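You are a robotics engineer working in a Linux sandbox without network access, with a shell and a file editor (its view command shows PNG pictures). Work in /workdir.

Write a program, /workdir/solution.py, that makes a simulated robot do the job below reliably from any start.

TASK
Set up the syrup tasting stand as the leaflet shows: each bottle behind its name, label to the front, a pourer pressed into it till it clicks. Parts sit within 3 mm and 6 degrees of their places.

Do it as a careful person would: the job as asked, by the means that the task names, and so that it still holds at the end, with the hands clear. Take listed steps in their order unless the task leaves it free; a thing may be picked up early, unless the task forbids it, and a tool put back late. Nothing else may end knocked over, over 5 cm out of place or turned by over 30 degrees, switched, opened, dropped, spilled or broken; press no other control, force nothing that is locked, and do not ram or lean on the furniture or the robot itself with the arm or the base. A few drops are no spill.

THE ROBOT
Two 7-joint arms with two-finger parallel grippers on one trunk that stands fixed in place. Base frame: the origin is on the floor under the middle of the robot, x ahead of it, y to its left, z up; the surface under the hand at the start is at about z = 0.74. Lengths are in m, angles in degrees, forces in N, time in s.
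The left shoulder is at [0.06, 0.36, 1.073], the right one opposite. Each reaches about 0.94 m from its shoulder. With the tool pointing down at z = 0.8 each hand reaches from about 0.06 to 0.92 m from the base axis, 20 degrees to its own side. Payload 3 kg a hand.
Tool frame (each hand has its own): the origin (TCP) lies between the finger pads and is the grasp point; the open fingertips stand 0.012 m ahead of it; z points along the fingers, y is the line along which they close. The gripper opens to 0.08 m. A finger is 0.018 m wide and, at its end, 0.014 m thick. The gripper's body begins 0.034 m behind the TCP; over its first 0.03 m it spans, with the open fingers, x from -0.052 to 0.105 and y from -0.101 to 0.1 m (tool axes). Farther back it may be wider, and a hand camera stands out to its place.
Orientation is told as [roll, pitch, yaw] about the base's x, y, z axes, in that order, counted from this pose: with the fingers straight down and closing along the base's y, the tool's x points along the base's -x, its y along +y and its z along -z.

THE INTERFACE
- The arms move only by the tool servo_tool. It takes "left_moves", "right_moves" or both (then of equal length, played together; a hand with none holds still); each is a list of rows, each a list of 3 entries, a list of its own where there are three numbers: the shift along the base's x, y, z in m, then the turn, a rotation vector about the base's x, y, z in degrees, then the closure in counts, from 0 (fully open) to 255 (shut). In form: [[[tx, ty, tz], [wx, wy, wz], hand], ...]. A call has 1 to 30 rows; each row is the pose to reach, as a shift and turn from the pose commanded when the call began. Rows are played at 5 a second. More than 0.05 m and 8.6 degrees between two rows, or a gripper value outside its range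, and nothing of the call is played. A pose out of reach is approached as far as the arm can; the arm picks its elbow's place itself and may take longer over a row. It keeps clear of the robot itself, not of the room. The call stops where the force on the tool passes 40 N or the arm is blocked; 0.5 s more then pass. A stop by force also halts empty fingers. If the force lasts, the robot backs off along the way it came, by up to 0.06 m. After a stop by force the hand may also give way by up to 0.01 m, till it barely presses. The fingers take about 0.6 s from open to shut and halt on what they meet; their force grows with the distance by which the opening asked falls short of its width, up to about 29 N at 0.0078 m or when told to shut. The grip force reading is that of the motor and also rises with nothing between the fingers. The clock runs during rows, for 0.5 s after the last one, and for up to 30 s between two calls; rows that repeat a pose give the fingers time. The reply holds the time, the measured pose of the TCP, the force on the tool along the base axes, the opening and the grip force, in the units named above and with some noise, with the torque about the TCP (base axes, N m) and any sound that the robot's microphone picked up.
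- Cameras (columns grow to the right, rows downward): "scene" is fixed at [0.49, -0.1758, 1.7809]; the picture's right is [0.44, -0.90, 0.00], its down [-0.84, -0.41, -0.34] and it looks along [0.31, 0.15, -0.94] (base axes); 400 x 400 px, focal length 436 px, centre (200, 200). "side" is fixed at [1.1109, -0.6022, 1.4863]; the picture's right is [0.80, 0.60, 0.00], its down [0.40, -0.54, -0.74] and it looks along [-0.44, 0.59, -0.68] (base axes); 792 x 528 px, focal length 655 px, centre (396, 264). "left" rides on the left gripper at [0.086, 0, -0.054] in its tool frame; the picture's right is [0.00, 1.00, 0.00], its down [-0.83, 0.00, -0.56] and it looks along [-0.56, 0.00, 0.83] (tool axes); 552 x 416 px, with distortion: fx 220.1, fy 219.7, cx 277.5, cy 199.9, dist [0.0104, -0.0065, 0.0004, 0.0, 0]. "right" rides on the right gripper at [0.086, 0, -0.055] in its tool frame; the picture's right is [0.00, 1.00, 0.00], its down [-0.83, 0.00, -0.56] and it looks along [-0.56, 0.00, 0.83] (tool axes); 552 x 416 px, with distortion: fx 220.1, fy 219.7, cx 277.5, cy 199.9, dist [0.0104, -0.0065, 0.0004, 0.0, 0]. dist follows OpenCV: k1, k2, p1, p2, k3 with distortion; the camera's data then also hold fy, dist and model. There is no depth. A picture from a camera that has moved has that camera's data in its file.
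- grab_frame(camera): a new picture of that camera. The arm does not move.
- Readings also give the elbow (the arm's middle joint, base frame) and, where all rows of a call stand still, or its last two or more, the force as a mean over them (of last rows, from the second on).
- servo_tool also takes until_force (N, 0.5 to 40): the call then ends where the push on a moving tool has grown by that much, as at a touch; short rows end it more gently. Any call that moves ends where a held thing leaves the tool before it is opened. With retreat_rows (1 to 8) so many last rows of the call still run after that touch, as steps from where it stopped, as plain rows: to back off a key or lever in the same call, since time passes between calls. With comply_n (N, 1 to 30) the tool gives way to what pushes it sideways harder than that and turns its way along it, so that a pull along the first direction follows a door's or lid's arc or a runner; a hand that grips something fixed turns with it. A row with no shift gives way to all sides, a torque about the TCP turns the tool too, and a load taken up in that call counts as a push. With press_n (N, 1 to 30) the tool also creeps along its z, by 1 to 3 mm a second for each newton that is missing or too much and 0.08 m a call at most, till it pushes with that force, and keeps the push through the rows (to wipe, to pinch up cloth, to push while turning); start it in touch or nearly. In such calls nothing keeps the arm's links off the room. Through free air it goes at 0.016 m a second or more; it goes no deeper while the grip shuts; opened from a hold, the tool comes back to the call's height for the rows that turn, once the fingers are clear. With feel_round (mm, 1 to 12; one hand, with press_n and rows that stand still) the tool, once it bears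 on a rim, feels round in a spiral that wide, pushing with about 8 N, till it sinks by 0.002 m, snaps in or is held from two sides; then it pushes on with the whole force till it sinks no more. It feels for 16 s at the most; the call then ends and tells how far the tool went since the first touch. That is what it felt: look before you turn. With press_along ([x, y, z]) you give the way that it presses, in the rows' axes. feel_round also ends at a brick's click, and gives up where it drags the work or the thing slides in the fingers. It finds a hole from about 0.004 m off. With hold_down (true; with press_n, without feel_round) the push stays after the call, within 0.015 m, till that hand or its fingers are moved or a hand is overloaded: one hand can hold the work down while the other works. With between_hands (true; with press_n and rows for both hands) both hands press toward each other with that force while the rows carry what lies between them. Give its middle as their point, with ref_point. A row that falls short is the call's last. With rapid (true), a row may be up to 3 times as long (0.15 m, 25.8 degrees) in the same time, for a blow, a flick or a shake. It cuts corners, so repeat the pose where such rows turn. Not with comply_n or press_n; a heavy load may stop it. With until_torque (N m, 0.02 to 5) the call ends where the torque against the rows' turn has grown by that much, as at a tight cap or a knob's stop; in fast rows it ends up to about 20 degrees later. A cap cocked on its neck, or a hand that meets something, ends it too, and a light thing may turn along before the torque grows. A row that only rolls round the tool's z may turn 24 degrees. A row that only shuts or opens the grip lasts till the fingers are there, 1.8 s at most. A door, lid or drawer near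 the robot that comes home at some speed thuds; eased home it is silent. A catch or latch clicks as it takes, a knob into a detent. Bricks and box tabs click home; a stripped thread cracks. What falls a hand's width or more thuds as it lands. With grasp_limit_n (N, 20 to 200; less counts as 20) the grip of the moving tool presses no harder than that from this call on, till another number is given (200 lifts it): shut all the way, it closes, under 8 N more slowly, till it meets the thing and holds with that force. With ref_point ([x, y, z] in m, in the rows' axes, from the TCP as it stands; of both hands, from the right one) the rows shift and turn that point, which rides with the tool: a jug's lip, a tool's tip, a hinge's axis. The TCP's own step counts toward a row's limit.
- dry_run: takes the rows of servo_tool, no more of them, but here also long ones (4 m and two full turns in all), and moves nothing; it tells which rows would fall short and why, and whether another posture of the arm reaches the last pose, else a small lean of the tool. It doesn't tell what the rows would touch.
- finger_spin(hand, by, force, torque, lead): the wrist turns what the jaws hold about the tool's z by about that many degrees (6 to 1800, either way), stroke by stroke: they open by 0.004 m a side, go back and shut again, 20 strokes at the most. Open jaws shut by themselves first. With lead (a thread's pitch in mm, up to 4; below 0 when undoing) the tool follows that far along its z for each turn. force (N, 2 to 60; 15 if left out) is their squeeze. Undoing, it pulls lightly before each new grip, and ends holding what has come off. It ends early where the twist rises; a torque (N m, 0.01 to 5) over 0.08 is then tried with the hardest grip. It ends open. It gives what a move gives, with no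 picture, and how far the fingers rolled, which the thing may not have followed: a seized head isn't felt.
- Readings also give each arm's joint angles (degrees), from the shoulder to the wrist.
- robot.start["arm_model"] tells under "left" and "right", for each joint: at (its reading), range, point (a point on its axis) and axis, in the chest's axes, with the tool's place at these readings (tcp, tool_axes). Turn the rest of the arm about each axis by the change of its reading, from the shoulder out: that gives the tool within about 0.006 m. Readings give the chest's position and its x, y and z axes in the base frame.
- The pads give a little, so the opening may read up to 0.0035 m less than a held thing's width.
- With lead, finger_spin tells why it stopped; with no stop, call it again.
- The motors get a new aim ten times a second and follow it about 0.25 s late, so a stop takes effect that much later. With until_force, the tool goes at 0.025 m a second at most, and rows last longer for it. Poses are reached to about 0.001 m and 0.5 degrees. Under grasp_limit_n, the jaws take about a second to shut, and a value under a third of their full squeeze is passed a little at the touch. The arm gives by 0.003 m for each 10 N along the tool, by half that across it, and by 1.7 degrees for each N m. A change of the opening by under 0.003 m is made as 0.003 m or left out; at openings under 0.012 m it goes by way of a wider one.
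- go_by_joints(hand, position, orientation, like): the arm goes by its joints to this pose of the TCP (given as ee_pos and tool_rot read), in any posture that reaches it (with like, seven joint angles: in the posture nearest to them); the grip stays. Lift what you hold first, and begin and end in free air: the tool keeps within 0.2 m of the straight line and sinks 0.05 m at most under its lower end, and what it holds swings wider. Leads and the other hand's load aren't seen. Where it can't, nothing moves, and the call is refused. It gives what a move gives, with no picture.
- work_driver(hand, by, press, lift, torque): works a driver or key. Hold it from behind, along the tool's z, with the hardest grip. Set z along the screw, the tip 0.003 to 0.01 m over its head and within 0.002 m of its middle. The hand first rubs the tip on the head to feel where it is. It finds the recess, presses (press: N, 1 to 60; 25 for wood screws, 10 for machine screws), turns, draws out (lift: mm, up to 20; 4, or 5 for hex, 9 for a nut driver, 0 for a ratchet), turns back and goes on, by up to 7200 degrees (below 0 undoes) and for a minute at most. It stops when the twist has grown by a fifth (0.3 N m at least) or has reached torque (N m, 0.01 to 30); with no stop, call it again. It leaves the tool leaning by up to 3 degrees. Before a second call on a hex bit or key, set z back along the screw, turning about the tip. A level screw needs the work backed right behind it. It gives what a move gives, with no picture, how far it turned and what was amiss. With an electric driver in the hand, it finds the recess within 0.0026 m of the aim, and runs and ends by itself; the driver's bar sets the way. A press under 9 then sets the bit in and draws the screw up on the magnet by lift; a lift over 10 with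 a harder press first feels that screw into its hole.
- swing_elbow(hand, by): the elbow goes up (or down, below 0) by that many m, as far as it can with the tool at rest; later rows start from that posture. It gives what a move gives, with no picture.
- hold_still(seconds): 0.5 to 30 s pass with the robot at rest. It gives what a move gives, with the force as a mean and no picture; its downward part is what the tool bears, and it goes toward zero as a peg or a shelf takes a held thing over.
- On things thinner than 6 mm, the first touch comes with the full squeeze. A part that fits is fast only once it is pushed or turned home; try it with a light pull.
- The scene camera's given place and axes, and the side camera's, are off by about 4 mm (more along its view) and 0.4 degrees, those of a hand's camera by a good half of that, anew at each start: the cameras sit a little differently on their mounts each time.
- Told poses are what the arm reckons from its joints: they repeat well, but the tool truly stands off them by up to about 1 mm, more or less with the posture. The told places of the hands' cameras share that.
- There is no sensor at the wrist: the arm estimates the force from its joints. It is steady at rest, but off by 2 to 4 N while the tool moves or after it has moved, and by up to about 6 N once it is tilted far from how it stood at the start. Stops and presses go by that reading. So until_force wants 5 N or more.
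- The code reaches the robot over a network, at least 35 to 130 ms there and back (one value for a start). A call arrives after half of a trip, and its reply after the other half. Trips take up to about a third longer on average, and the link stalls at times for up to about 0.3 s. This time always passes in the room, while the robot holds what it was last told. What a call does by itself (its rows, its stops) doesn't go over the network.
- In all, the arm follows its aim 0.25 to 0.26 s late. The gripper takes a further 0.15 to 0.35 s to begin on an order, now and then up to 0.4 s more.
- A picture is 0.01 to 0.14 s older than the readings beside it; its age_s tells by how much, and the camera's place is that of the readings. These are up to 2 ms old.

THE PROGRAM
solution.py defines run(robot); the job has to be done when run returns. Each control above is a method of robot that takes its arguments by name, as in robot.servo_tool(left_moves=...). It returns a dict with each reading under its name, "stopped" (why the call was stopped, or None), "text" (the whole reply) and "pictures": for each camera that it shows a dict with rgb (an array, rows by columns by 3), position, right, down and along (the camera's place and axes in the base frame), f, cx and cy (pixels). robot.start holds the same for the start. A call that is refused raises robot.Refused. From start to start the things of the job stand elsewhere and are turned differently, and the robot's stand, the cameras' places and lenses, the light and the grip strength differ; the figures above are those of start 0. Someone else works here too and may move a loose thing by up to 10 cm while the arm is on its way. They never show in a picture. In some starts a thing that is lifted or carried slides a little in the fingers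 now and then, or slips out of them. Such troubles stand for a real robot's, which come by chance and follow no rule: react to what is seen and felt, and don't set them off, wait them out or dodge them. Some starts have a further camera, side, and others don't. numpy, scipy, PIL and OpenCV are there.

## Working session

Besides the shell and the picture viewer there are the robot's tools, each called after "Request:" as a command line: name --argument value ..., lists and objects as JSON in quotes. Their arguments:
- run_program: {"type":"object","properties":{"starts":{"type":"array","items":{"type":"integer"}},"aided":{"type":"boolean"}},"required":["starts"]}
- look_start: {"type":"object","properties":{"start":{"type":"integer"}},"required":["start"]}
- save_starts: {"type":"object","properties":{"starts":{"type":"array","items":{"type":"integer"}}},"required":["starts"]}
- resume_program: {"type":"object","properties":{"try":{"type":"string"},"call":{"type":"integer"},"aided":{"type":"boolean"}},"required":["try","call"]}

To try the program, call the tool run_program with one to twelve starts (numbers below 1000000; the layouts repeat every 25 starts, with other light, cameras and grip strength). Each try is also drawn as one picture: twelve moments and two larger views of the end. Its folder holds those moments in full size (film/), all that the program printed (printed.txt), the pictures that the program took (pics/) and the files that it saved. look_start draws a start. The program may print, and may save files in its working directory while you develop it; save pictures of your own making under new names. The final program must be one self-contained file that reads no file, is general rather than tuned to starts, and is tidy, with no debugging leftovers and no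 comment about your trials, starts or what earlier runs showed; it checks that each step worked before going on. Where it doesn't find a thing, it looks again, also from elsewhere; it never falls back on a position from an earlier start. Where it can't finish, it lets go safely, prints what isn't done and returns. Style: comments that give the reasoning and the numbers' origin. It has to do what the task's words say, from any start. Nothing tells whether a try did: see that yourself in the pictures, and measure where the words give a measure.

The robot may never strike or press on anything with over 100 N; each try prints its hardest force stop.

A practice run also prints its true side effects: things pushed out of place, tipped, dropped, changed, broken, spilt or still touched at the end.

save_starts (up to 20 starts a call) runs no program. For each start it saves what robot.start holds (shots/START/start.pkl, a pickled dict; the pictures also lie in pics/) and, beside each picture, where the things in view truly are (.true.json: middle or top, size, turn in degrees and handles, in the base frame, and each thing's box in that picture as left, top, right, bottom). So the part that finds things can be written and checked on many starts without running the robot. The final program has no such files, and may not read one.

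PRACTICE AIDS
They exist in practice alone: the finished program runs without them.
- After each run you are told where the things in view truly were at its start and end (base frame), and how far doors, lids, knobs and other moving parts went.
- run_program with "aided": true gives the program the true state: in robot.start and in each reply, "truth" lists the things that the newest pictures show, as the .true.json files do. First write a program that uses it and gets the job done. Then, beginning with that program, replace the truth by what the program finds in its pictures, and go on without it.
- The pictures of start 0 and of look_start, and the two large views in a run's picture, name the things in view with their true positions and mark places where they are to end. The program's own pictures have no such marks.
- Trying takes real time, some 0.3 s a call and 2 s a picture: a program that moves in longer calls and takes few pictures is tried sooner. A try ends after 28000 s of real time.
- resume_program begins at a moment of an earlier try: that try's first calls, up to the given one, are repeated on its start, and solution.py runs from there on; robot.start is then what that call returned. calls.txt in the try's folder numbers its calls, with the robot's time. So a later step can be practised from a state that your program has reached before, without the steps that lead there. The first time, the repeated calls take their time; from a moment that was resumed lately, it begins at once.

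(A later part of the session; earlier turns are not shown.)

```bash
cd /workdir && cat src/10_geometry.py src/20_shapes.py
```

```text
import collections
import contextlib
import copy
import functools
import itertools

import cv2
import numpy as np
from numpy.linalg import inv as inverse
from scipy.linalg import block_diag
from scipy.ndimage import gaussian_filter1d
from scipy.sparse import coo_matrix
from scipy.sparse.csgraph import dijkstra
from scipy.spatial.transform import Rotation

# ---------------------------------------------------------------- geometry
# Lengths are in mm and angles in degrees throughout; a pose is a 4 x 4 matrix.

X, Y, Z = np.eye(3)
TABLE = 740.0


def frame(at=(0, 0, 0), turn=(0, 0, 0)):
    """The pose at a point, turned by a rotation vector."""
    pose = np.eye(4)
    pose[:3, :3] = cv2.Rodrigues(np.radians(np.array(turn, float)))[0]
    pose[:3, 3] = at
    return pose


def standing(x, y, z, yaw=0.0):
    return frame((x, y, z), (0, 0, yaw))


def flat(pose):
    """The nearest pose that stands on the table."""
    return standing(*pose[:2, 3], TABLE, yaw_of(pose))


def apply(pose, points):
    return np.asarray(points, float) @ pose[:3, :3].T + pose[:3, 3]


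def shifted(pose, by):
    return frame(by) @ pose


def rotation_vector(pose):
    return np.degrees(cv2.Rodrigues(np.ascontiguousarray(pose[:3, :3]))[0].ravel())


def yaw_of(pose):
    return np.degrees(np.arctan2(pose[1, 0] - pose[0, 1], pose[0, 0] + pose[1, 1]))


def lean_of(pose):
    return angle(pose[:3, 2], Z)


def wrap(degrees):
    return (degrees + 180) % 360 - 180


def norm(vectors):
    return np.linalg.norm(vectors, axis=-1)


def unit(vectors):
    return vectors / np.maximum(norm(vectors), 1e-9)[..., None]


def angle(first, second):
    """The angles between unit vectors."""
    return np.degrees(np.arccos(np.clip((first * second).sum(-1), -1, 1)))


def square_to(axes, vectors):
    """The directions nearest to the vectors that are square to the (unit) axes."""
    return unit(vectors - axes * (axes * vectors).sum(-1, keepdims=True))


def first(candidates):
    """The first that is not None, if any."""
    return next(filter(None, candidates), None)


def ramp(values, zero, one):
    """0 at `zero`, 1 at `one` and beyond, linear between."""
    return np.clip((values - zero) / (one - zero), 0, 1)


class Boxes:
    """A set of boxes: their poses (... x 4 x 4) and half sizes (... x 3)."""

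    def __init__(self, poses=(), halves=()):
        self.poses = np.reshape(poses, (-1, 4, 4))
        self.halves = np.reshape(halves, (-1, 3))

    def __add__(self, other):
        return Boxes(np.concatenate([self.poses, other.poses]), np.concatenate([self.halves, other.halves]))

    def at(self, pose):
        """The boxes carried to a pose, or to each of several."""
        poses = np.reshape(pose, (-1, 1, 4, 4))
        return Boxes(poses @ self.poses, np.tile(self.halves, (len(poses), 1)))

    def grown(self, margin):
        return Boxes(self.poses, self.halves + margin)

    def corners(self):
        local = np.array(list(itertools.product((-1, 1), repeat=3))) * self.halves[:, None]
        return local @ self.poses[:, :3, :3].transpose(0, 2, 1) + self.poses[:, None, :3, 3]

    def contain(self, points):
        local = np.einsum('pbi,bij->pbj', points[:, None] - self.poses[:, :3, 3], self.poses[:, :3, :3])
        return (np.abs(local) <= self.halves).all(2).any(1)

    def limits(self):
        """The least and the greatest x, y and z."""
        corners = self.corners().reshape(-1, 3)
        return np.array([corners.min(0), corners.max(0)])

    def cut(self, eye, points):
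        """Which lines of sight from the eye to the points pass through which box (points x boxes)."""
        axes, middles = self.poses[:, :3, :3], self.poses[:, :3, 3]
        start = np.einsum('bi,bij->bj', eye - middles, axes)
        way = np.einsum('pi,bij->pbj', points - eye, axes) + 1e-9
        near, far = (-self.halves - start) / way, (self.halves - start) / way
        enter, leave = np.minimum(near, far).max(2), np.maximum(near, far).min(2)
        return (enter < leave) & (enter < 1) & (leave > 0)

    def room(self, spots):
        """How far spots (... x 2) on the table are from the boxes, seen from above, in a map of 2 mm cells."""
        free = np.ones((1000, 1000), np.uint8)
        for corners in self.corners()[..., :2] / 2 + (0, 500):
            cv2.fillConvexPoly(free, cv2.convexHull(np.rint(corners).astype(np.int32)), 0)
        cells = np.rint(spots / 2 + (0, 500)).astype(int).clip(0, 999)
        return 2 * np.minimum(cv2.distanceTransform(free, cv2.DIST_L2, 5), 500)[cells[..., 1], cells[..., 0]]

    def gap(self, other, horizon=30.0):
        """The least distance to another set, up to the horizon; never overrated (separating axes)."""
        apart = other.poses[None, :, :3, 3] - self.poses[:, None, :3, 3]
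        span = [np.einsum('bij,bj->bi', np.abs(s.poses[:, :3, :3]), s.halves) for s in (self, other)]
        i, j = np.nonzero((np.abs(apart) < span[0][:, None] + span[1][None] + horizon).all(2))
        if not len(i):
            return horizon
        a, b = self.poses[i, :3, :3].transpose(0, 2, 1), other.poses[j, :3, :3].transpose(0, 2, 1)
        crossed = np.cross(a[:, :, None], b[:, None]).reshape(-1, 9, 3) + 1e-6 * a[:, :1]
        axes = np.concatenate([a, b, unit(crossed)], 1)
        extent = sum((np.abs(axes @ own.transpose(0, 2, 1)) * halves[:, None]).sum(2)
                     for own, halves in ((a, self.halves[i]), (b, other.halves[j])))
        return min(horizon, (np.abs((axes * apart[i, j][:, None]).sum(2)) - extent).max(1).min())


def block(x, y, z, pose=np.eye(4)):
    """One box, given by its limits along each axis."""
    limits = np.array([x, y, z], float)
    return Boxes(pose @ frame(limits.mean(1)), np.ptp(limits, axis=1) / 2)


def together(box_sets):
    box_sets = [Boxes(), *box_sets]
    return Boxes(np.concatenate([s.poses for s in box_sets]), np.concatenate([s.halves for s in box_sets]))


# Kinds of edges: the outline of the shape's own colour, a mark drawn on a face, the outline of bare steel.
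OUTLINE, MARK, STEEL = range(3)


class Shape:
    """A rigid shape: boxes for collisions and hiding, edges to fit, and colour probes to search with."""

    def __init__(self, colour, spacing=2.5):
        self.colour, self.spacing = colour, spacing
        self.boxes = Boxes()
        self.probes = []
        self.rolls = False
        self.variants = []  # changes of pose that show in its edges but not in its colours
        self.telltale = None
        # One row for each sample: point, tangent, the normals of the two faces, rounding, box, kind.
        self.edges = np.zeros((0, 15))

    def _samples(self, points, tangents, first, second, rounding=0.0, kind=OUTLINE):
        rows = np.zeros((len(points), 15))
        for column, vectors in zip((0, 3, 6, 9), (points, tangents, first, second)):
            rows[:, column:column + 3] = vectors
        rows[:, 12:] = rounding, len(self.boxes.halves) - 1, kind
        self.edges = np.vstack([self.edges, rows])

    def _line(self, start, end, *faces, **traits):
        count = max(1, int(norm(end - start) / self.spacing))
        shares = (np.arange(count)[:, None] + 1) / (count + 1)
        self._samples(start + shares * (end - start), unit(end - start), *faces, **traits)

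    def _circle(self, z, radius):
        angles = np.linspace(0, 2 * np.pi, int(2 * np.pi * radius / self.spacing), endpoint=False)
        out = np.outer(np.cos(angles), X) + np.outer(np.sin(angles), Y)
        return z * Z + radius * out, np.cross(Z, out), out

    def box(self, x, y, z, rounding=0.0):
        added = block(x, y, z)
        self.boxes += added
        middle, half = added.poses[0, :3, 3], added.halves[0] - rounding
        for axis, a, b in itertools.product(range(3), (-1, 1), (-1, 1)):
            along, first, second = np.roll(np.eye(3), -axis, 0) * [[1], [a], [b]]
            at = middle + (first + second) * half
            self._line(at - along * half, at + along * half, first, second, rounding=rounding)
        return self

    def cylinder(self, radius, z):
        self.boxes += block((-radius, radius), (-radius, radius), z)
        self._line(z[0] * Z, z[1] * Z, 0, 0, rounding=radius)
        for height, face in zip(z, (-Z, Z)):
            points, tangents, out = self._circle(height, radius)
            self._samples(points, tangents, face, out)
        return self

    def tube(self, radius, length, pose):
        """A steel tube along the z axis of a pose."""
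        self.boxes += block((-radius, radius), (-radius, radius), (0, length), pose)
        self._line(*apply(pose, [0 * Z, length * Z]), 0, 0, rounding=radius, kind=STEEL)
        return self

    def solid(self, boxes):
        """Volume whose edges are not worth fitting."""
        self.boxes += boxes
        return self

    def mark(self, start, end, face, darker):
        """An edge drawn on a face, with the direction of its darker side."""
        self._line(np.array(start, float), np.array(end, float), face, darker, kind=MARK)
        return self

    def recess(self, x, y, z, length, width):
        """A darker rectangle in the top of the last box."""
        for along, out in ((X * length, Y * width), (Y * width, X * length)):
            for side in (-1, 1):
                at = np.array([x, y, z]) + side * out / 2
                self.mark(at - along / 2, at + along / 2, Z, -side * unit(out))
        return self

    def bore(self, z, radius):
        """A darker circle in the top of the last cylinder."""
        points, tangents, out = self._circle(z, radius)
        self._samples(points, tangents, Z, -out, kind=MARK)
        return self

    def probe(self, xs, ys, zs, weight=1.0, colour=None):
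        """Points that should show the colour, or should not if the weight is negative."""
        points = np.array(list(itertools.product(xs, ys, zs)), float)
        self.probes.append((colour or self.colour, points, weight))
        return self

    def cloud(self):
        """Probes for a search in any attitude: just inside the edges, and well outside them."""
        if not self.colour:
            return self.probes
        rows = self.edges[self.edges[:, 14] == OUTLINE]
        rows = rows[::len(rows) // 70 + 1]
        points, first, second, rounding = rows[:, :3], rows[:, 6:9], rows[:, 9:12], rows[:, 12:13]
        outside = np.vstack([points + (rounding + 9) * face for face in (first, second)])
        return [(self.colour, points - 2 * (first + second), 1.0),
                (self.colour, outside[~self.boxes.grown(6).contain(outside)], -0.3)]

    def apart(self, pose, other):
        """How far the shape's corners lie apart in two poses."""
        return norm(self.boxes.at(pose).corners() - self.boxes.at(other).corners()).max()

    def lying(self, pose):
        """The stable pose on z = 0, with its middle over the origin, that is nearest to an attitude."""
        sizes = np.ptp(self.boxes.limits(), axis=0)
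        up = max((sign * axis for axis in np.eye(3)[sizes < 1.5 * sizes.min()] for sign in (1, -1)),
                 key=lambda axis: axis @ pose[2, :3])
        up = square_to(Z, pose[2, :3] + 1e-6 * X) if self.rolls else up
        turn = unit(np.cross(up + 1e-6 * Y, Z)) * angle(up, Z)
        low, high = self.boxes.at(frame(turn=turn)).limits()
        return frame((*-(low + high)[:2] / 2, -low[2]), turn)

    def laid(self, pose):
        """The nearest pose in which the shape lies on the table."""
        lying = self.lying(pose)
        return standing(*self.boxes.at(pose).limits().mean(0)[:2], TABLE, yaw_of(pose @ inverse(lying))) @ lying

    def settled(self, pose):
        """A measured pose, made to stand or lie truly on the table if it nearly does."""
        if lean_of(pose) < 4 and abs(pose[2, 3] - TABLE) < 4:
            return flat(pose)
        return self.laid(pose) if not self.rolls and self.apart(pose, self.laid(pose)) < 4 else pose

    def contour(self, eye):
        """The edge samples that show from the eye: points, tangents, inward directions, boxes, kinds."""
        points, tangents, first, second = (self.edges[:, k:k + 3] for k in (0, 3, 6, 9))
        rounding, (boxes, kinds) = self.edges[:, 12:13], self.edges[:, 13:].T.astype(int)
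        rays = unit(points - eye)
        across = unit(np.cross(tangents, rays))
        # A mark seen at a grazing angle is too narrow to tell its two sides apart.
        pick = (kinds == MARK) & ((first * rays).sum(1) < -0.3)
        found = [(points[pick], tangents[pick], second[pick], boxes[pick], kinds[pick])]
        for out in (across, -across):
            pick = (kinds != MARK) & ((out * first).sum(1) >= 0) & ((out * second).sum(1) >= 0)
            found.append(((points + rounding * out)[pick], tangents[pick], -out[pick], boxes[pick], kinds[pick]))
        return [np.concatenate(column) for column in zip(*found)]


class Telltale:
    """What tells the `twins` apart, poses that have the same outline: patches that differ from the first one.

    The patches face -y once turned by one of the `yaws`. They are paler, or else one of them lies in a `slot`."""

    def __init__(self, twins, patches, yaws=(0,), slot=False):
        self.twins, self.slot = twins, slot
        self.sides = [standing(0, 0, 0, yaw) for yaw in yaws]
        self.points = np.array([point for patch in patches for point in itertools.product(*patch)], float)
        self.count = len(patches)

    def vote(self, face, view):
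        """From -1 to 1: how plainly a picture shows the patches on a face that has this pose."""
        points = apply(face, self.points)
        sight = view.eye - points.mean(0)
        across, facing, along = unit(sight) @ face[:3, :3] * (1, -1, 1)
        plain, *patches = view.sample(view.rgb, view.pixels(points)).min(1).reshape(self.count, -1).mean(1) + 0.01
        # A face seen from far, or at a grazing angle, is too blurred to have a full vote.
        if self.slot:
            # Shading changes the face by under a fifth; the slot is less than half as bright, or shows the table.
            evidence = (np.abs(np.log(np.divide(patches, plain))).max() - 0.35) / 0.15
            # Seen straight from its open end, though, its floor looks like the face.
            least = -max(ramp(abs(across), 0.15, 0.25), ramp(along, 0.4, 0.2))
            return np.clip(evidence, least, 1) * ramp(facing, 0.35, 0.55) * ramp(norm(sight), 450, 280)
        # The pale patches are paler by 0.2 of white or more; mirror images on bare glaze by under 0.1.
        evidence = (min(patches) - plain - 0.08) / 0.07
        return np.clip(evidence, -1, 1) * ramp(facing, 0.2, 0.4) * ramp(norm(sight), 800, 450)


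class Part:
    """A thing and where it is believed to be: on the table, or in a holder (another part or a hand)."""

    def __init__(self, name, shape, local=None, holder=None):
        self.name, self.shape, self.local, self.holder = name, shape, local, holder
        self.nominal, self.lost, self.seat = local, local is None, None

    @property
    def known(self):
        return not self.lost and (self.holder is None or self.holder.known)

    @property
    def stands(self):
        """Whether it is upright on the bare table."""
        return self.known and not self.holder and lean_of(self.local) < 1 and abs(self.local[2, 3] - TABLE) < 0.5

    @property
    def pose(self):
        return self.holder.pose @ self.local if self.holder else self.local

    @property
    def boxes(self):
        return self.shape.boxes.at(self.pose)

    def put(self, pose, holder=None, seat=None):
        self.local = self.nominal = inverse(holder.pose) @ pose if holder else pose
        self.holder, self.seat, self.lost = holder, seat, False

    def within(self, other):
        return self is other or (self.holder is not None and self.holder.within(other))


# ---------------------------------------------------------------- the parts of the kit
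# Each has its origin in the middle of its foot, with z up and its front toward -y. The sizes were
# measured in pictures, and checked with the fingers' opening and by touch.

FLAVOURS = ('lemon', 'rose', 'mint', 'grape', 'caramel')
POCKETS = (-112, -56, 0, 56, 112)
SOCKETS = (-140, 140)
SQUARE = (0, 90, 180, 270)


def base_shape():
    shape = Shape('wood', 4).box((-160, 160), (-68, 68), (1.5, 26))
    for x in POCKETS:
        shape.recess(x, 6, 26, 42, 42)
    for x in SOCKETS:
        shape.recess(x, 50, 26, 19.3, 19.3)
    shape.recess(0, -43.3, 26, 242.8, 33.5)
    shape.variants = [standing(0, 0, 0, 180)]
    shape.probe(range(-150, 151, 25), (-62, 60), [24]).probe((-152, 152), (-40, -10, 20), [24])
    shape.probe(range(-150, 151, 50), (-82, 82), [24], -1).probe((-174, 174), (-45, 0, 45), [24], -1)
    return shape


def grid_shape():
    shape = Shape(None).box((-120, 120), (-15, 15), (0, 16), rounding=1.5)
    for x in range(-110, 111, 10):
        shape.recess(x, 0, 16, 4, 20)
    shape.variants = ([frame(x * X) for x in (-10, 10)]
                      + [frame(16 * Z, roll * X) @ frame(-16 * Z) for roll in (-70, -35, 35, 70)])
    shape.probe(range(-110, 111, 10), (-5, 5), [16], 1, 'striped')
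    shape.probe(range(-110, 111, 20), (-28, 28), [16], -0.5, 'striped')
    return shape.probe((-135, 135), (-5, 5), [16], -0.3, 'striped')


def upside_down(height):
    return frame(height * Z, 180 * Y)


def bottle_shape(flavour):
    shape = Shape(flavour).box((-18.9, 18.9), (-18.9, 18.9), (0, 76), rounding=2.5)
    shape.cylinder(9.8, (80, 98)).bore(98, 7)
    # The label is pale paper round a coloured emblem.
    shape.telltale = Telltale([standing(0, 0, 0, yaw) for yaw in SQUARE], [
        ((x - 1, x, x + 1), [-19.2], (z - 2, z, z + 2)) for x, z in ((0, 41), *itertools.product((-12, 12), (32, 48)))])
    shape.probe((-14, 0, 14), (-14, 0, 14), [72]).probe([0], [0], (10, 40, 90))
    return shape.probe((-30, 30), (-14, 14), [72], -0.5).probe((-14, 14), (-30, 30), [72], -0.5)


def pourer_shape():
    shape = Shape('dark', 1.5).cylinder(6.6, (2.4, 14)).cylinder(10.8, (15.3, 27.8))
    shape.tube(2.9, 16, frame(28 * Z)).tube(2.9, 19, frame(44 * Z, 28 * X)).solid(block((-3, 3), (-3, 3), (0, 2)))
    shape.rolls, shape.variants = True, [standing(0, 0, 0, yaw) for yaw in range(20, 360, 20)]
    return shape.probe((-5, 5), (-5, 5), [22], 0.4)


def post_shape():
    shape = Shape('dark').box((-9, 9), (-9, 9), (0, 175))
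    # The slot for the sign runs along x; it is 4.6 wide and 28 deep.
    shape.telltale = Telltale(
        [end @ standing(0, 0, 0, yaw) for end in (np.eye(4), upside_down(175)) for yaw in (0, 90)],
        [((x - 0.7, x + 0.7), [-9], range(z, z + 13, 3)) for x, z in ((0, 129), (-2, 152), (0, 152), (2, 152))],
        (90, 270), slot=True)
    return shape.probe((-4, 4), (-4, 4), (40, 90, 140)).probe((-22, 22), [0], (40, 90, 140), -0.5)


def sign_shape():
    shape = Shape('teal', 4).box((-158, 158), (-2, 2), (0, 60))
    # On both faces the white heading stands from 27 to 43, and the band under it is bare.
    shape.telltale = Telltale([np.eye(4), upside_down(60)],
                              [(range(-90, 91, 3), [-2], zs) for zs in ((20, 23), (37, 40))], (0, 180))
    shape.probe(range(-150, 151, 20), [0], (20, 52), 2)
    return shape.probe((-170, 170), [0], (20, 52), -0.5)


def wooden_block(length, width, height):
    x, y = length / 2, width / 2
    shape = Shape('wood').box((-x, x), (-y, y), (0, height))
    shape.probe(np.linspace(6 - x, x - 6, 7), (6 - y, y - 6), [height - 2])
    shape.probe(np.linspace(6 - x, x - 6, 4), (-y - 12, y + 12), [height - 2], -0.7)
    return shape.probe((-x - 12, x + 12), (6 - y, y - 6), [height - 2], -0.7)


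def leaflet_shape():
    """An A3 sheet leaning back on a stand. It is only an obstacle, told by its drawings of sign and base."""
    slope = frame(turn=(-31, 0, 0))
    shape = Shape(None).solid(block((-215, 215), (-5, 10), (0, 310), slope) + block((-215, 215), (0, 160), (0, 5)))
    for colour, spots in (('teal', ((-70, 97), (-45, 94), (-20, 91), (30, 106), (55, 103), (85, 100))),
                          ('wood', ((-180, 199), (-150, 195), (-120, 191), (115, 84), (150, 84), (190, 84)))):
        shape.probes.append((colour, apply(slope, [(x, 0, z) for x, z in spots]), 1.0))
    return shape


def pads_shape():
    """The edges of the open fingers' black pads, in the tool frame."""
    shape = Shape(None, 0.25).solid(block((0, 0), (0, 0), (0, 0)))
    for side in (-1, 1):
        shape.mark((9, side * 49.3, -4), (9, side * 49.3, 8), X, -side * Y)
        shape.mark((9, side * 41, 9.2), (9, side * 48, 9.2), X, -Z)
        shape.mark((-9, side * 40.5, -5.5), (-9, side * 45, -5.5), X, Z)
    return shape


@functools.cache
def finger_boxes(opening):
    """Both fingers in the tool frame; they slant outward toward the gripper's body."""
    finger = together(block(*limits) for limits in (
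        ((-9, 9), (0, 14), (-10, 12)), ((-10, 10), (4, 21), (-22, -10)), ((-11, 11), (8, 28), (-34, -22))))
    return finger.at([standing(0, opening / 2, 0), standing(0, -opening / 2, 0, 180)])


# The rest of the hand: body, a housing on one side, the camera on the other, the wrist and its knob.
HAND = together(block(*limits) for limits in (
    ((-21, 21), (-101, 101), (-112, -34)), ((-52, -20), (-16, 16), (-80, -40)), ((20, 112), (-14, 14), (-83, -47)),
    ((-45, 45), (-45, 45), (-260, -110)), ((-20, 20), (-95, 95), (-150, -110))))
# About the wrist's middle, with x toward the elbow. The forearm bulges inward.
WRIST = block((-135, 50), (-58, 58), (-50, 80))
FOREARMS = {'left': block((-50, 260), (-58, 130), (-52, 52)), 'right': block((-50, 260), (-130, 58), (-52, 52))}
BODY_EDGE = block((-19, 19), (-101, 101), (-42, -35))  # as much of the body as its own camera sees
TABLE_TOP = block((400, 1400), (-700, 700), (TABLE - 50, TABLE))
```

```bash
cd /workdir && cat src/30_vision.py src/40_scene.py
```

```text
# ---------------------------------------------------------------- pictures

# Hue limits and least saturation of each colour, once the picture is balanced on the white table.
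HUES = {'rose': (-17, 7, 0.28), 'caramel': (9, 26.5, 0.26), 'wood': (26.5, 40, 0.32), 'lemon': (41, 58, 0.38),
        'mint': (116, 150, 0.24), 'teal': (155, 196, 0.15), 'grape': (244, 274, 0.24)}


def has_colour(rgb, colour):
    """How surely balanced pixels (rows x columns x 3) are of that colour, from 0 to 1."""
    hue, saturation, value = cv2.split(cv2.cvtColor(np.maximum(rgb, 0), cv2.COLOR_RGB2HSV))
    if colour == 'dark':
        return ramp(value, 0.42, 0.30) * ramp(saturation, 0.5, 0.3)
    if colour == 'white':
        return ramp(value, 0.42, 0.55) * ramp(saturation, 0.2, 0.12)
    low, high, least = HUES[colour]
    off = np.abs(wrap(hue - (low + high) / 2)) - (high - low) / 2
    return ramp(off, 1.5, -1.5) * ramp(saturation, least - 0.06, least + 0.06) * ramp(value, 0.05, 0.12)


class Camera:
    """A camera's traits: the correction to its told pose, how well that is known, and how it shows white."""

    def __init__(self, shift, turn):
        self.correction, self.white = np.eye(4), None
        self.information = np.diag(np.repeat([shift, turn], 3) ** -2.0)


class View:
    """One picture, with the camera's pose and what of the robot was in the way."""

    def __init__(self, picture, camera):
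        self.camera = camera
        self.told = frame(1000 * np.asarray(picture['position']))
        left, _, right = np.linalg.svd(np.array([picture[axis] for axis in ('right', 'down', 'along')]).T)
        self.told[:3, :3] = left @ right
        self.focal = np.array([picture['f'], picture.get('fy', picture['f'])])
        self.centre = np.array([picture['cx'], picture['cy']]) - 0.5  # from the picture's corner to its first pixel
        self.lens = picture.get('dist', np.zeros(5))
        self.rgb = picture['rgb'].astype(np.float32)
        self.free, self.masks = None, {}
        self.hide(Boxes())
        # The cast stays the same for a camera, and its first picture is mostly of the table.
        if camera.white is None:
            camera.white = self._white()
        self.rgb /= camera.white

    def hide(self, boxes):
        """Note what of the robot is in the way; `free` marks the pixels that it and the border leave."""
        self.blind = boxes
        self.free = np.pad(np.ones(np.subtract(self.rgb.shape[:2], 6), np.float32), 3)
        for corners in boxes.corners():
            cv2.fillConvexPoly(self.free, cv2.convexHull(np.rint(self.pixels(corners)).astype(np.int32)), 0)

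    def unhidden(self):
        view = copy.copy(self)
        view.hide(Boxes())
        return view

    @property
    def pose(self):
        return self.told @ self.camera.correction

    @property
    def eye(self):
        return self.pose[:3, 3]

    def _white(self):
        """The table's colour: the brighter half of what shows where the table is."""
        points = np.array(list(itertools.product(range(570, 950, 10), range(-550, 550, 10), [TABLE])), float)
        colours = self.sample(self.rgb, self.pixels(points[self.sees(points)]))
        brightness = colours.min(1)
        return np.median(colours[brightness >= np.percentile(brightness, 60)], 0)

    def pixels(self, points):
        local = apply(inverse(self.pose), points)
        x, y = np.moveaxis(np.clip(local[..., :2] / np.maximum(local[..., 2:], 1e-3), -3, 3), -1, 0)
        k1, k2, p1, p2, k3 = self.lens
        r2 = np.minimum(x * x + y * y, 4)
        radial = 1 + r2 * (k1 + r2 * (k2 + r2 * k3))
        return self.centre + self.focal * np.stack([x * radial + 2 * p1 * x * y + p2 * (r2 + 2 * x * x),
                                                    y * radial + 2 * p2 * x * y + p1 * (r2 + 2 * y * y)], -1)

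    def sees(self, points, obstacles=Boxes()):
        pixels = self.pixels(points)
        inside = ((pixels > 3) & (pixels < np.subtract(self.rgb.shape[1::-1], 4))).all(1)
        return inside & ~(obstacles + self.blind).cut(self.eye, points).any(1)

    @staticmethod
    def sample(image, pixels):
        """The image's values at a list or a table of pixel positions."""
        if not len(pixels):
            return np.zeros(pixels.shape[:-1] + image.shape[2:])
        table = pixels.astype(np.float32).reshape(len(pixels), -1, 2)
        return cv2.remap(image, table, None, cv2.INTER_LINEAR, borderMode=cv2.BORDER_REPLICATE).reshape(
            pixels.shape[:-1] + image.shape[2:])

    def mask(self, colour):
        """Where the picture has a colour, or the grid's grey stripes."""
        if colour not in self.masks:
            smooth = cv2.GaussianBlur(self.rgb, (0, 0), 0.8)
            if colour == 'striped':
                value = smooth.max(2)
                dips = cv2.morphologyEx(value, cv2.MORPH_BLACKHAT, np.ones((9, 9), np.uint8))
                dips *= ramp(np.ptp(smooth, axis=2), 0.16, 0.08)
                self.masks[colour] = ramp(cv2.GaussianBlur(dips, (0, 0), 2.5), 0.03, 0.1)
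            else:
                self.masks[colour] = has_colour(smooth, colour)
        return self.masks[colour]

    def edges(self, part, others, reach):
        """Look for the part's edges within `reach` steps of where they are expected.

        A step is a pixel, or from close by the 0.8 mm to which the shapes are true. Returns the expected
        points, the steps that each moves across its edge for 1 mm along x, y and z, how many steps
        further in the edge was found, and how clear it is (0 to 1)."""
        pose, eye = part.pose, self.eye
        points, tangents, inward, boxes, kinds = part.shape.contour(apply(inverse(pose), eye))
        points, tangents, inward = apply(pose, points), tangents @ pose[:3, :3].T, inward @ pose[:3, :3].T
        # An edge with more of the same part behind it is no outline.
        ends = np.where(kinds[:, None] == MARK, points, 2 * (points - inward) - eye)
        hidden = part.boxes.grown(-0.2).cut(eye, ends) & (boxes[:, None] != np.arange(len(part.boxes.halves)))
        keep = self.sees(points, others) & ~hidden.any(1)
        if not keep.any():
            return np.zeros((0, 3)), np.zeros((0, 3)), np.zeros(0), np.zeros(0)
        points, tangents, inward, kinds = points[keep], tangents[keep], inward[keep], kinds[keep, None]
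        at = self.pixels(points)
        motion = np.stack([self.pixels(points + axis) - at for axis in (X, Y, Z)], 2)
        along = unit(np.einsum('pij,pj->pi', motion, tangents))
        across = along[:, ::-1] * (1, -1)
        across *= np.sign(np.einsum('pi,pij,pj->p', across, motion, inward))[:, None]
        size = np.maximum(0.8 * self.focal[0] / norm(points - eye), 1)[:, None]
        # Profiles across the edge in half steps, each the mean of three neighbouring lines.
        steps = np.arange(-2 * reach - 6, 2 * reach + 7) / 2
        lines = at[:, None] + steps[:, None] * (size * across)[:, None]
        profiles = sum(self.sample(self.rgb, lines + k * along[:, None]) for k in (-1, 0, 1)) / 3
        slopes = 2 * gaussian_filter1d(profiles, 1.5, axis=1, order=1)
        strength = np.where(kinds == MARK, np.maximum(-slopes.mean(2), 0), norm(slopes) / np.sqrt(3))
        clear = ramp(strength, 0.008, 0.04)
        if part.shape.colour:
            # At the outline the part's colour has to begin; other edges count for little.
            own = has_colour(gaussian_filter1d(profiles, 1.5, axis=1), part.shape.colour)
            begins = np.maximum(np.roll(own, -5, 1), np.roll(own, -3, 1)) - np.roll(own, 6, 1)
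            clear *= np.where(kinds == OUTLINE, 0.15 + 0.85 * np.clip(begins, 0, 1), 1)
        peaks = (strength > np.roll(strength, 1, 1)) & (strength >= np.roll(strength, -1, 1))
        clear *= peaks & (np.abs(steps) <= reach)
        rows = np.arange(len(at))
        best = np.clip((clear * strength ** 0.5 * np.exp(-(steps / reach) ** 2)).argmax(1), 1, len(steps) - 2)
        before, peak, after = (strength[rows, best + k] for k in (-1, 0, 1))
        offsets = steps[best] + np.clip(0.25 * (after - before) / (2 * peak - before - after + 1e-9), -0.5, 0.5)
        return points, np.einsum('pi,pij->pj', across / size, motion), offsets, clear[rows, best]


# How far a pose may be off before a fit: along and about x, y and z. For a part in a holder these are
# its own axes, for others the robot's.
TUMBLED = (6, 6, 6, 8, 8, 8)
ON_TABLE = (15, 15, 1e-3, 1e-4, 1e-4, 15)
NUDGED = (3, 3, 1e-3, 1e-4, 1e-4, 3)
STAYED = (1.5, 1.5, 1e-3, 1e-4, 1e-4, 1)
SEATED = (2, 2, 2, 1.5, 1.5, 3)
PLAY = (0.6, 0.6, 0.1, 0.05, 0.05, 0.2)  # in a hole
FIRM = (1.0, 0.15, 0.4, 0.02, 0.3, 0.1)  # between the pads
SLID = (0.7, 0.2, 6, 0.02, 4, 0.3)
OFFERED = (2.5, 1.5, 4, 6, 4, 2)  # between the other hand's pads


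def pivot(part):
    return part.pose if part.holder else frame(part.pose[:3, 3])


def fit(views, parts, loose, cameras=(), reaches=(6, 4, 3, 2, 2), noise=1.0):
    """Move the loose parts (part: its doubt) and the cameras till the models' edges meet the pictures'.

    What a loose part holds moves with it and counts for it. Returns, for each part involved, how many
    edge samples should show and the share of them that do."""
    parts = [part for part in parts if part.known]
    others = {part: [other for other in parts if other is not part]
              for part in parts if any(part.within(root) for root in loose)}
    movers = list(loose) + list(cameras)
    prior = block_diag(*(np.diag(np.power(doubt, -2.0)) for doubt in loose.values()),
                       *(camera.information for camera in cameras))
    moved = np.zeros(len(prior))
    for reach in reaches:
        rows, found = [], []
        for part, view in itertools.product(others, views):
            hiding = together(other.boxes.grown(1.0) for other in others[part])
            points, gain, offsets, clear = view.edges(part, hiding, reach)
            row = np.zeros((len(points), len(movers), 6))
            for k, mover in enumerate(movers):
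                if mover is view.camera or part.within(mover):
                    pose, sign = (view.pose, -1) if mover is view.camera else (pivot(mover), 1)
                    row[:, k, :3] = sign * gain @ pose[:3, :3]
                    row[:, k, 3:] = sign * np.radians(np.cross(points - pose[:3, 3], gain) @ pose[:3, :3])
            rows.append(row.reshape(len(points), len(prior)))
            found.append((part, offsets, clear))
        rows, offsets, clear = np.vstack(rows), *(np.concatenate([f[k] for f in found]) for k in (1, 2))
        step = np.zeros(len(prior))
        for scale in np.geomspace(reach, max(0.5, reach / 4), 5):
            weighted = rows.T * (clear / (noise * (1 + ((offsets - rows @ step) / scale) ** 2)) ** 2)
            information = weighted @ rows + prior
            step = np.linalg.solve(information, weighted @ offsets - prior @ moved)
        moved += step
        for mover, change in zip(movers, step.reshape(-1, 6)):
            if mover in loose:
                about = inverse(mover.pose) @ pivot(mover)
                mover.local = mover.local @ about @ frame(change[:3], change[3:]) @ inverse(about)
            else:
                mover.correction = mover.correction @ frame(change[:3], change[3:])
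    for k, camera in enumerate(cameras, len(loose)):
        camera.information = inverse(inverse(information)[6 * k:6 * k + 6, 6 * k:6 * k + 6])
    met = (np.abs(offsets - rows @ step) < 1.0) & (clear > 0.3)
    owner = np.concatenate([[list(others).index(part)] * len(values) for part, values, _ in found])
    return {part: (int((owner == k).sum()), met[owner == k].sum() / max(1, (owner == k).sum()))
            for k, part in enumerate(others)}



class Floorplan:
    """Level slices through the room: at each cell, the share of the pictures that show a colour there."""

    CELL, PAD = 3.0, 80
    XS, YS = np.arange(450, 1150, CELL), np.arange(-680, 680, CELL)

    def __init__(self, views):
        self.views, self.slices = views, {}

    def slice(self, colour, z):
        z = 2 * round(z / 2)
        if (colour, z) not in self.slices:
            points = np.stack(np.meshgrid(self.XS, self.YS, [z], indexing='ij'), -1)[:, :, 0]
            votes, voters = 0, 0
            for view in self.views:
                pixels = view.pixels(points)
                free = view.sample(view.free, pixels)
                votes, voters = votes + free * view.sample(view.mask(colour), pixels), voters + free
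            # One picture alone cannot tell how far away a colour is.
            self.slices[colour, z] = np.pad(votes / np.maximum(voters, 2.5), self.PAD)
        return self.slices[colour, z]

    def search(self, probes, yaws):
        """Slide and turn the probes over the table: the best agreement (1 at most) and its pose."""
        best = (-np.inf, None)
        for yaw in yaws:
            score = np.zeros((len(self.XS), len(self.YS)), np.float32)
            for colour, points, weight in probes:
                for x, y, z in apply(standing(0, 0, TABLE, yaw), points):
                    i, j = self.PAD + round(x / self.CELL), self.PAD + round(y / self.CELL)
                    score += weight * self.slice(colour, z)[i:i + len(self.XS), j:j + len(self.YS)]
            i, j = np.unravel_index(score.argmax(), score.shape)
            if score[i, j] > best[0]:
                best = (score[i, j], standing(self.XS[i], self.YS[j], TABLE, yaw))
        return best[0] / sum(len(points) * weight for _, points, weight in probes if weight > 0), best[1]

    def tumble(self, shape, others, alike):
        """A few poses, in any attitude, in which a shape fills a blob of its colour that nothing known explains.

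        `others` are the boxes of all that is known, `alike` of those things that have the same colour."""
        probes, random = shape.cloud(), np.random.default_rng(len(self.views))
        colour, cell = probes[0][0], np.array([self.CELL, self.CELL, 4])
        origin = np.array([self.XS[0], self.YS[0], TABLE - 2]) - self.PAD * cell * (1, 1, 0)
        votes = np.stack([self.slice(colour, origin[2] + k * cell[2]) for k in range(52)], -1)
        cells = np.argwhere(votes[..., 1:-1] > 0.2) + (0, 0, 1)
        cells = cells[np.argsort(-votes[tuple(cells.T)])[:60000]]
        votes[:] = 0
        for some in np.array_split(cells, len(cells) // 5000 + 1):
            some = some[~others.grown(2).contain(origin + some * cell)]
            points, shown = origin + some * cell, np.zeros((2, len(some)))
            for view in self.views:
                # A picture cannot tell if the cell is hidden, or has something of the same colour behind it.
                tells = view.sees(points, others) & ~alike.cut(view.eye, 4 * points - 3 * view.eye).any(1)
                shown += tells * view.sample(view.mask(colour), view.pixels(points)), tells
            votes[tuple(some.T)] = shown[0] / np.maximum(shown[1], 2.5)
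        chances = votes[tuple(cells.T)].astype(float) ** 6
        if not chances.any():
            return []
        points = np.vstack([points for _, points, _ in probes])
        weights = np.concatenate([[weight] * len(points) for _, points, weight in probes])
        middle = points[weights > 0].mean(0)

        def agreement(turns, places):
            at = (points - middle) @ turns.as_matrix().transpose(0, 2, 1) + places[:, None]
            index = np.rint((at - origin) / cell).astype(int).clip(0, np.subtract(votes.shape, 1))
            return votes[tuple(index.T)].T @ weights

        # Of many random poses the better ones climb on in ever smaller random steps.
        places = origin + cell * random.choice(cells, 6000, p=chances / chances.sum())
        turns = Rotation.random(len(places), random)
        scores, size = agreement(turns, places), norm(points - middle).max()
        for count, step in zip(np.geomspace(1500, 60, 80).astype(int), np.geomspace(12, 1.5, 80)):
            keep = np.argsort(-scores)[:count]
            scores, places, turns = scores[keep], places[keep], turns[keep]
            tried = (Rotation.from_rotvec(random.normal(0, step / size, (count, 3))) * turns,
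                     places + random.normal(0, step / 2, (count, 3)))
            gain = agreement(*tried) - scores
            turns[gain > 0], places[gain > 0] = (values[gain > 0] for values in tried)
            scores += np.maximum(gain, 0)
        poses = []
        for k in np.argsort(-scores):
            pose = frame(places[k], turns[int(k)].as_rotvec(degrees=True)) @ frame(-middle)
            if all(norm(apply(pose, points)[:, None] - apply(other, points)).min(1).mean() > 5 for other in poses):
                poses.append(pose)
        return poses[:5]

    def front_edge(self):
        """The x at which the white table begins."""
        white = self.slice('white', TABLE)[self.PAD:-self.PAD, self.PAD:-self.PAD][:, np.abs(self.YS) < 400]
        return self.XS[np.argmax(np.median(white, 1) > 0.5)]


class Scene:
    """What is believed about the things on the table."""

    def __init__(self):
        self.base, self.grid = Part('base', base_shape()), Part('drip grid', grid_shape())
        self.bottles = [Part(f'{flavour} bottle', bottle_shape(flavour)) for flavour in FLAVOURS]
        self.pourer_block = Part('pourer block', wooden_block(140, 90, 20))
        self.pourers = [Part('pourer', pourer_shape(), standing(x, y, 8), self.pourer_block)
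                        for x, y in ((-45, -25), (0, -25), (45, -25), (-22.5, 25), (22.5, 25))]
        self.post_block = Part('post block', wooden_block(130, 50, 24))
        self.posts = [Part('post', post_shape(), standing(x, 0, 6), self.post_block) for x in (-35, 35)]
        self.rest = Part('sign rest', wooden_block(120, 44, 20))
        self.sign = Part('sign', sign_shape(), standing(0, 0, 5), self.rest)
        self.leaflet = Part('leaflet', leaflet_shape())
        self.kit = [self.grid, *self.bottles, *self.pourers, *self.posts, self.sign]
        self.parts = [self.base, self.pourer_block, self.post_block, self.rest, self.leaflet, *self.kit]
        self.unread = set()  # the parts of which it is not yet known which way round they are
        self.alarms = []  # things that seemed gone: the part, its pose and the eye
        self.front_edge = None

    def members(self, root):
        return [part for part in self.parts if part.within(root) and (part is root or not part.lost)]

    def obstacles(self, *without, exactly=None):
        return together(part.boxes for part in self.parts
                        if part.known and part is not exactly and not any(part.within(other) for other in without))

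    def hazards(self):
        """The room in which lost things may stand: nobody moves one by more than 100."""
        zones = []
        for root in self.parts:
            if root.lost and root.local is not None:
                low, high = together(part.boxes for part in self.members(root)).limits()
                zones.append(block(*zip(low - 100, high + (100, 100, 0))))
        return together(zones)

    def beyond_edge(self):
        """What is off the table, which is 1300 wide and stands up to 50 to either side."""
        limits = ((0, self.front_edge), (-900, 900)), ((0, 1400), (-900, -590)), ((0, 1400), (590, 900))
        return together(block(x, y, (TABLE, TABLE + 1)) for x, y in limits)

    def loose(self):
        """The parts that stand safely on the bare table, and may be set aside."""
        return [part for part in (self.grid, *self.bottles) if part.stands]

    def astray(self):
        """The parts that have fallen, and lie or stand where they should not."""
        return [part for part in self.kit if part.known and not part.holder and part not in self.loose()]

    def support(self, root, report):
        """How many edge samples of a thing and its load should show, and the share that do."""
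        counts, shares = np.array([report.get(part, (0, 0)) for part in self.members(root)]).T
        return counts.sum(), counts @ shares / max(1, counts.sum())

    def guesses(self, root, plan):
        """Poses that a thing may have by its colours and by where it last was, each with its doubt."""
        last, guesses = root.local, []
        if root in (self.grid, *self.bottles) or root not in self.kit:
            probes = [(colour, apply(self._relative(part, root), points), weight)
                      for part in self.members(root) for colour, points, weight in part.shape.probes]
            yaws = (range(0, 90, 10) if root in self.bottles else
                    range(-180, 180, 3) if root in (self.base, self.pourer_block) else range(-180, 0, 2))
            agreement, pose = plan.search(probes, yaws)
            guesses += [(pose, ON_TABLE)] * int(agreement > 0.2 or root is not self.leaflet)
        if last is not None:
            guesses.append((flat(last), ON_TABLE))
        if last is not None and root in self.kit:
            alike = together(part.boxes.grown(2) for part in self.kit
                             if part.known and part is not root and part.shape.colour == root.shape.colour)
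            poses = plan.tumble(root.shape, self.obstacles(root), alike + self.beyond_edge())
            guesses += [(pose, TUMBLED) for pose in (last, *poses)]
        return guesses

    def find(self, root, plan, least=0.35):
        """Search the whole table for a thing with what it holds. True if that share of its edges bear it out."""
        last, guesses = root.local, self.guesses(root, plan)
        if root is self.leaflet:
            for pose, _ in guesses[:1]:
                root.put(pose)
            return root.known

        def attempt(guess, doubt):
            root.put(guess)
            count, share = self.support(root, fit(plan.views, self.parts, {root: doubt}))
            # With more freedom any fit gets a little better.
            return count * share ** 2 * (1 if doubt is TUMBLED else 1.15), count, share, root.local, doubt

        best = max((attempt(*guess) for guess in guesses), key=lambda entry: entry[0])
        for _ in range(4):
            rival = max((attempt(best[3] @ variant, best[4]) for variant in root.shape.variants),
                        key=lambda entry: entry[0], default=best)
            best, gain = max(best, rival, key=lambda entry: entry[0]), rival[0] - best[0]
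            if gain < 0.01 * best[0]:
                break
        _, count, share, pose, _ = best
        if share < least or count < 80:
            root.local, root.lost = last, True
            return False
        root.put(root.shape.settled(pose))
        if root.shape.telltale:
            twins = [root.pose @ twin for twin in root.shape.telltale.twins]
            # A post that has not fallen over has had no chance to turn round.
            stayed = [pose for pose in twins
                      if root in self.posts and lean_of(last) < 20 and norm(rotation_vector(pose @ inverse(last))) < 40]
            root.put(max(stayed or twins, key=lambda pose: pose[2, 2]))
            self.unread |= set() if stayed else {root}
        return True

    @staticmethod
    def _relative(part, root):
        return np.eye(4) if part is root else Scene._relative(part.holder, root) @ part.local

    def colour_share(self, root, view):
        """The share of a thing's probes in sight that show its colour."""
        seen = [1.0]
        for part in self.members(root):
            for colour, points, weight in part.shape.probes:
                points = apply(part.pose, points)
                points = points[view.sees(points, self.obstacles(part).grown(2)) & (weight > 0)]
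                seen += list(view.sample(view.mask(colour), view.pixels(points)))
        return np.mean(seen)

    def watch(self, view, focus=None):
        """Refit the thing at hand in a new picture, and mark as lost whatever is no longer where it was.

        The other things keep their poses: a glimpse at the picture's edge knows less than the survey did."""
        before = {part: part.local for part in self.parts if part.known and not part.holder and part.shape.edges.size}
        report = fit([view], self.parts, dict.fromkeys(before, NUDGED)) if before else {}
        for root, pose in before.items():
            root.local = pose
        for root, pose in before.items():
            count, share, moved = *self.support(root, report), False
            if focus and focus.within(root):
                count, share, moved = self.pinpoint(root, view)
            # Glare and shade can spoil the edges, so the colour has to be gone too unless they are many.
            gone = count >= 40 and share < 0.3 and (self.colour_share(root, view) < 0.45
                                                     or count >= 150 and share < 0.15)
            # If it has seemed gone from here before and was found in the same place, this view misleads.
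            misleads = any(part is root and norm(eye - view.eye) < 40 and root.shape.apart(pose, was) < 6
                           for part, was, eye in self.alarms)
            if (moved or gone) and not misleads:
                self.alarms.append((root, pose, view.eye))
                root.lost = True

    def pinpoint(self, root, view):
        """Refit a thing on the table, and what it holds within its play: the support, and whether it has moved."""
        start, held = root.local, [part for part in self.members(root) if part.holder]

        def attempt(guess, doubt, loose):
            root.local = guess
            for part in held:
                part.local = part.nominal
            count, share = self.support(root, fit([view], self.parts, {root: doubt} | dict.fromkeys(loose, PLAY)))
            return count * share, root.local, count, share

        # A fit can stick on parallel edges a few millimetres off, so others start from around it.
        stayed = attempt(start, STAYED, ())
        ways = apply(standing(0, 0, 0, yaw_of(start)), 8 * np.array([0 * X, X, -X, Y, -Y]))
        met, pose, *_ = max((attempt(shifted(start, way), ON_TABLE, ()) for way in ways), key=lambda entry: entry[0])
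        better = met > 1.2 * stayed[0] + 5
        moved = better and root.shape.apart(pose, start) > 6
        return *attempt(pose if better and not moved else start, STAYED, held)[2:], moved

    def refit_load(self, hand, view, firmly, loosely):
        """Find a carried part in the fingers, with one doubt if they have held it fast and another if not."""
        hand.carry(hand.load, hand.load.pose)
        jaws, before = hand.jaws, hand.jaws.local

        def attempt(drop, doubt, reaches):
            jaws.local = before @ frame(drop * Z)
            count, share = fit([view], self.parts, {jaws: doubt}, reaches=reaches, noise=1.5)[hand.load]
            return count * share, jaws.local, hand.load.pose

        # The part may have slid down or swung between the pads; a fit that says so has to be clearly better.
        firm = attempt(0, firmly, (4, 3, 2, 2))
        slid = max((attempt(drop, loosely, (8, 5, 3, 2, 2)) for drop in range(0, 29, 7)), key=lambda entry: entry[0])
        jaws.local = (slid if slid[0] > 1.08 * firm[0] + 3 and hand.load.shape.apart(slid[2], firm[2]) > 2 else firm)[1]

    def faults(self, views):
        """The seated parts that the pictures plainly do not show in their seats, and how far along its slots
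        the sign is off. Clicked pourers are fast."""
        seated, faults = [part for part in self.kit if part.seat], []
        report = fit(views, self.parts, {self.base: NUDGED} | dict.fromkeys(seated, SEATED))
        for part in (part for part in seated if part not in self.pourers):
            count, share = report[part]
            # With one end on the rim, a long part is 5 higher there; fits of level ones are out by 2 at most.
            slope = abs(part.local[2, 0]) * np.ptp(part.shape.boxes.limits()[:, 0])
            if (count >= 40 and share < 0.25 or part.shape.apart(part.local, part.nominal) > 10 or slope > 3.5
                    or part.shape.telltale and self.votes(part, views)[0] < -0.9):
                faults.append(part)
        offset = self.sign.local[0, 3] if self.sign.seat else 0.0
        for part in seated:
            part.local = part.nominal
        return faults, offset

    def votes(self, part, views):
        """For each of a part's twin poses, the pictures' votes for (+) or against (-) it."""
        telltale, others = part.shape.telltale, self.obstacles(part).grown(2)
        votes = np.zeros(len(telltale.twins))
        for (k, twin), side, view in itertools.product(enumerate(telltale.twins), telltale.sides, views):
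            face = part.pose @ twin @ side
            if view.sees(apply(face, telltale.points), others).all():
                votes[k] += telltale.vote(face, view)
        return votes
```

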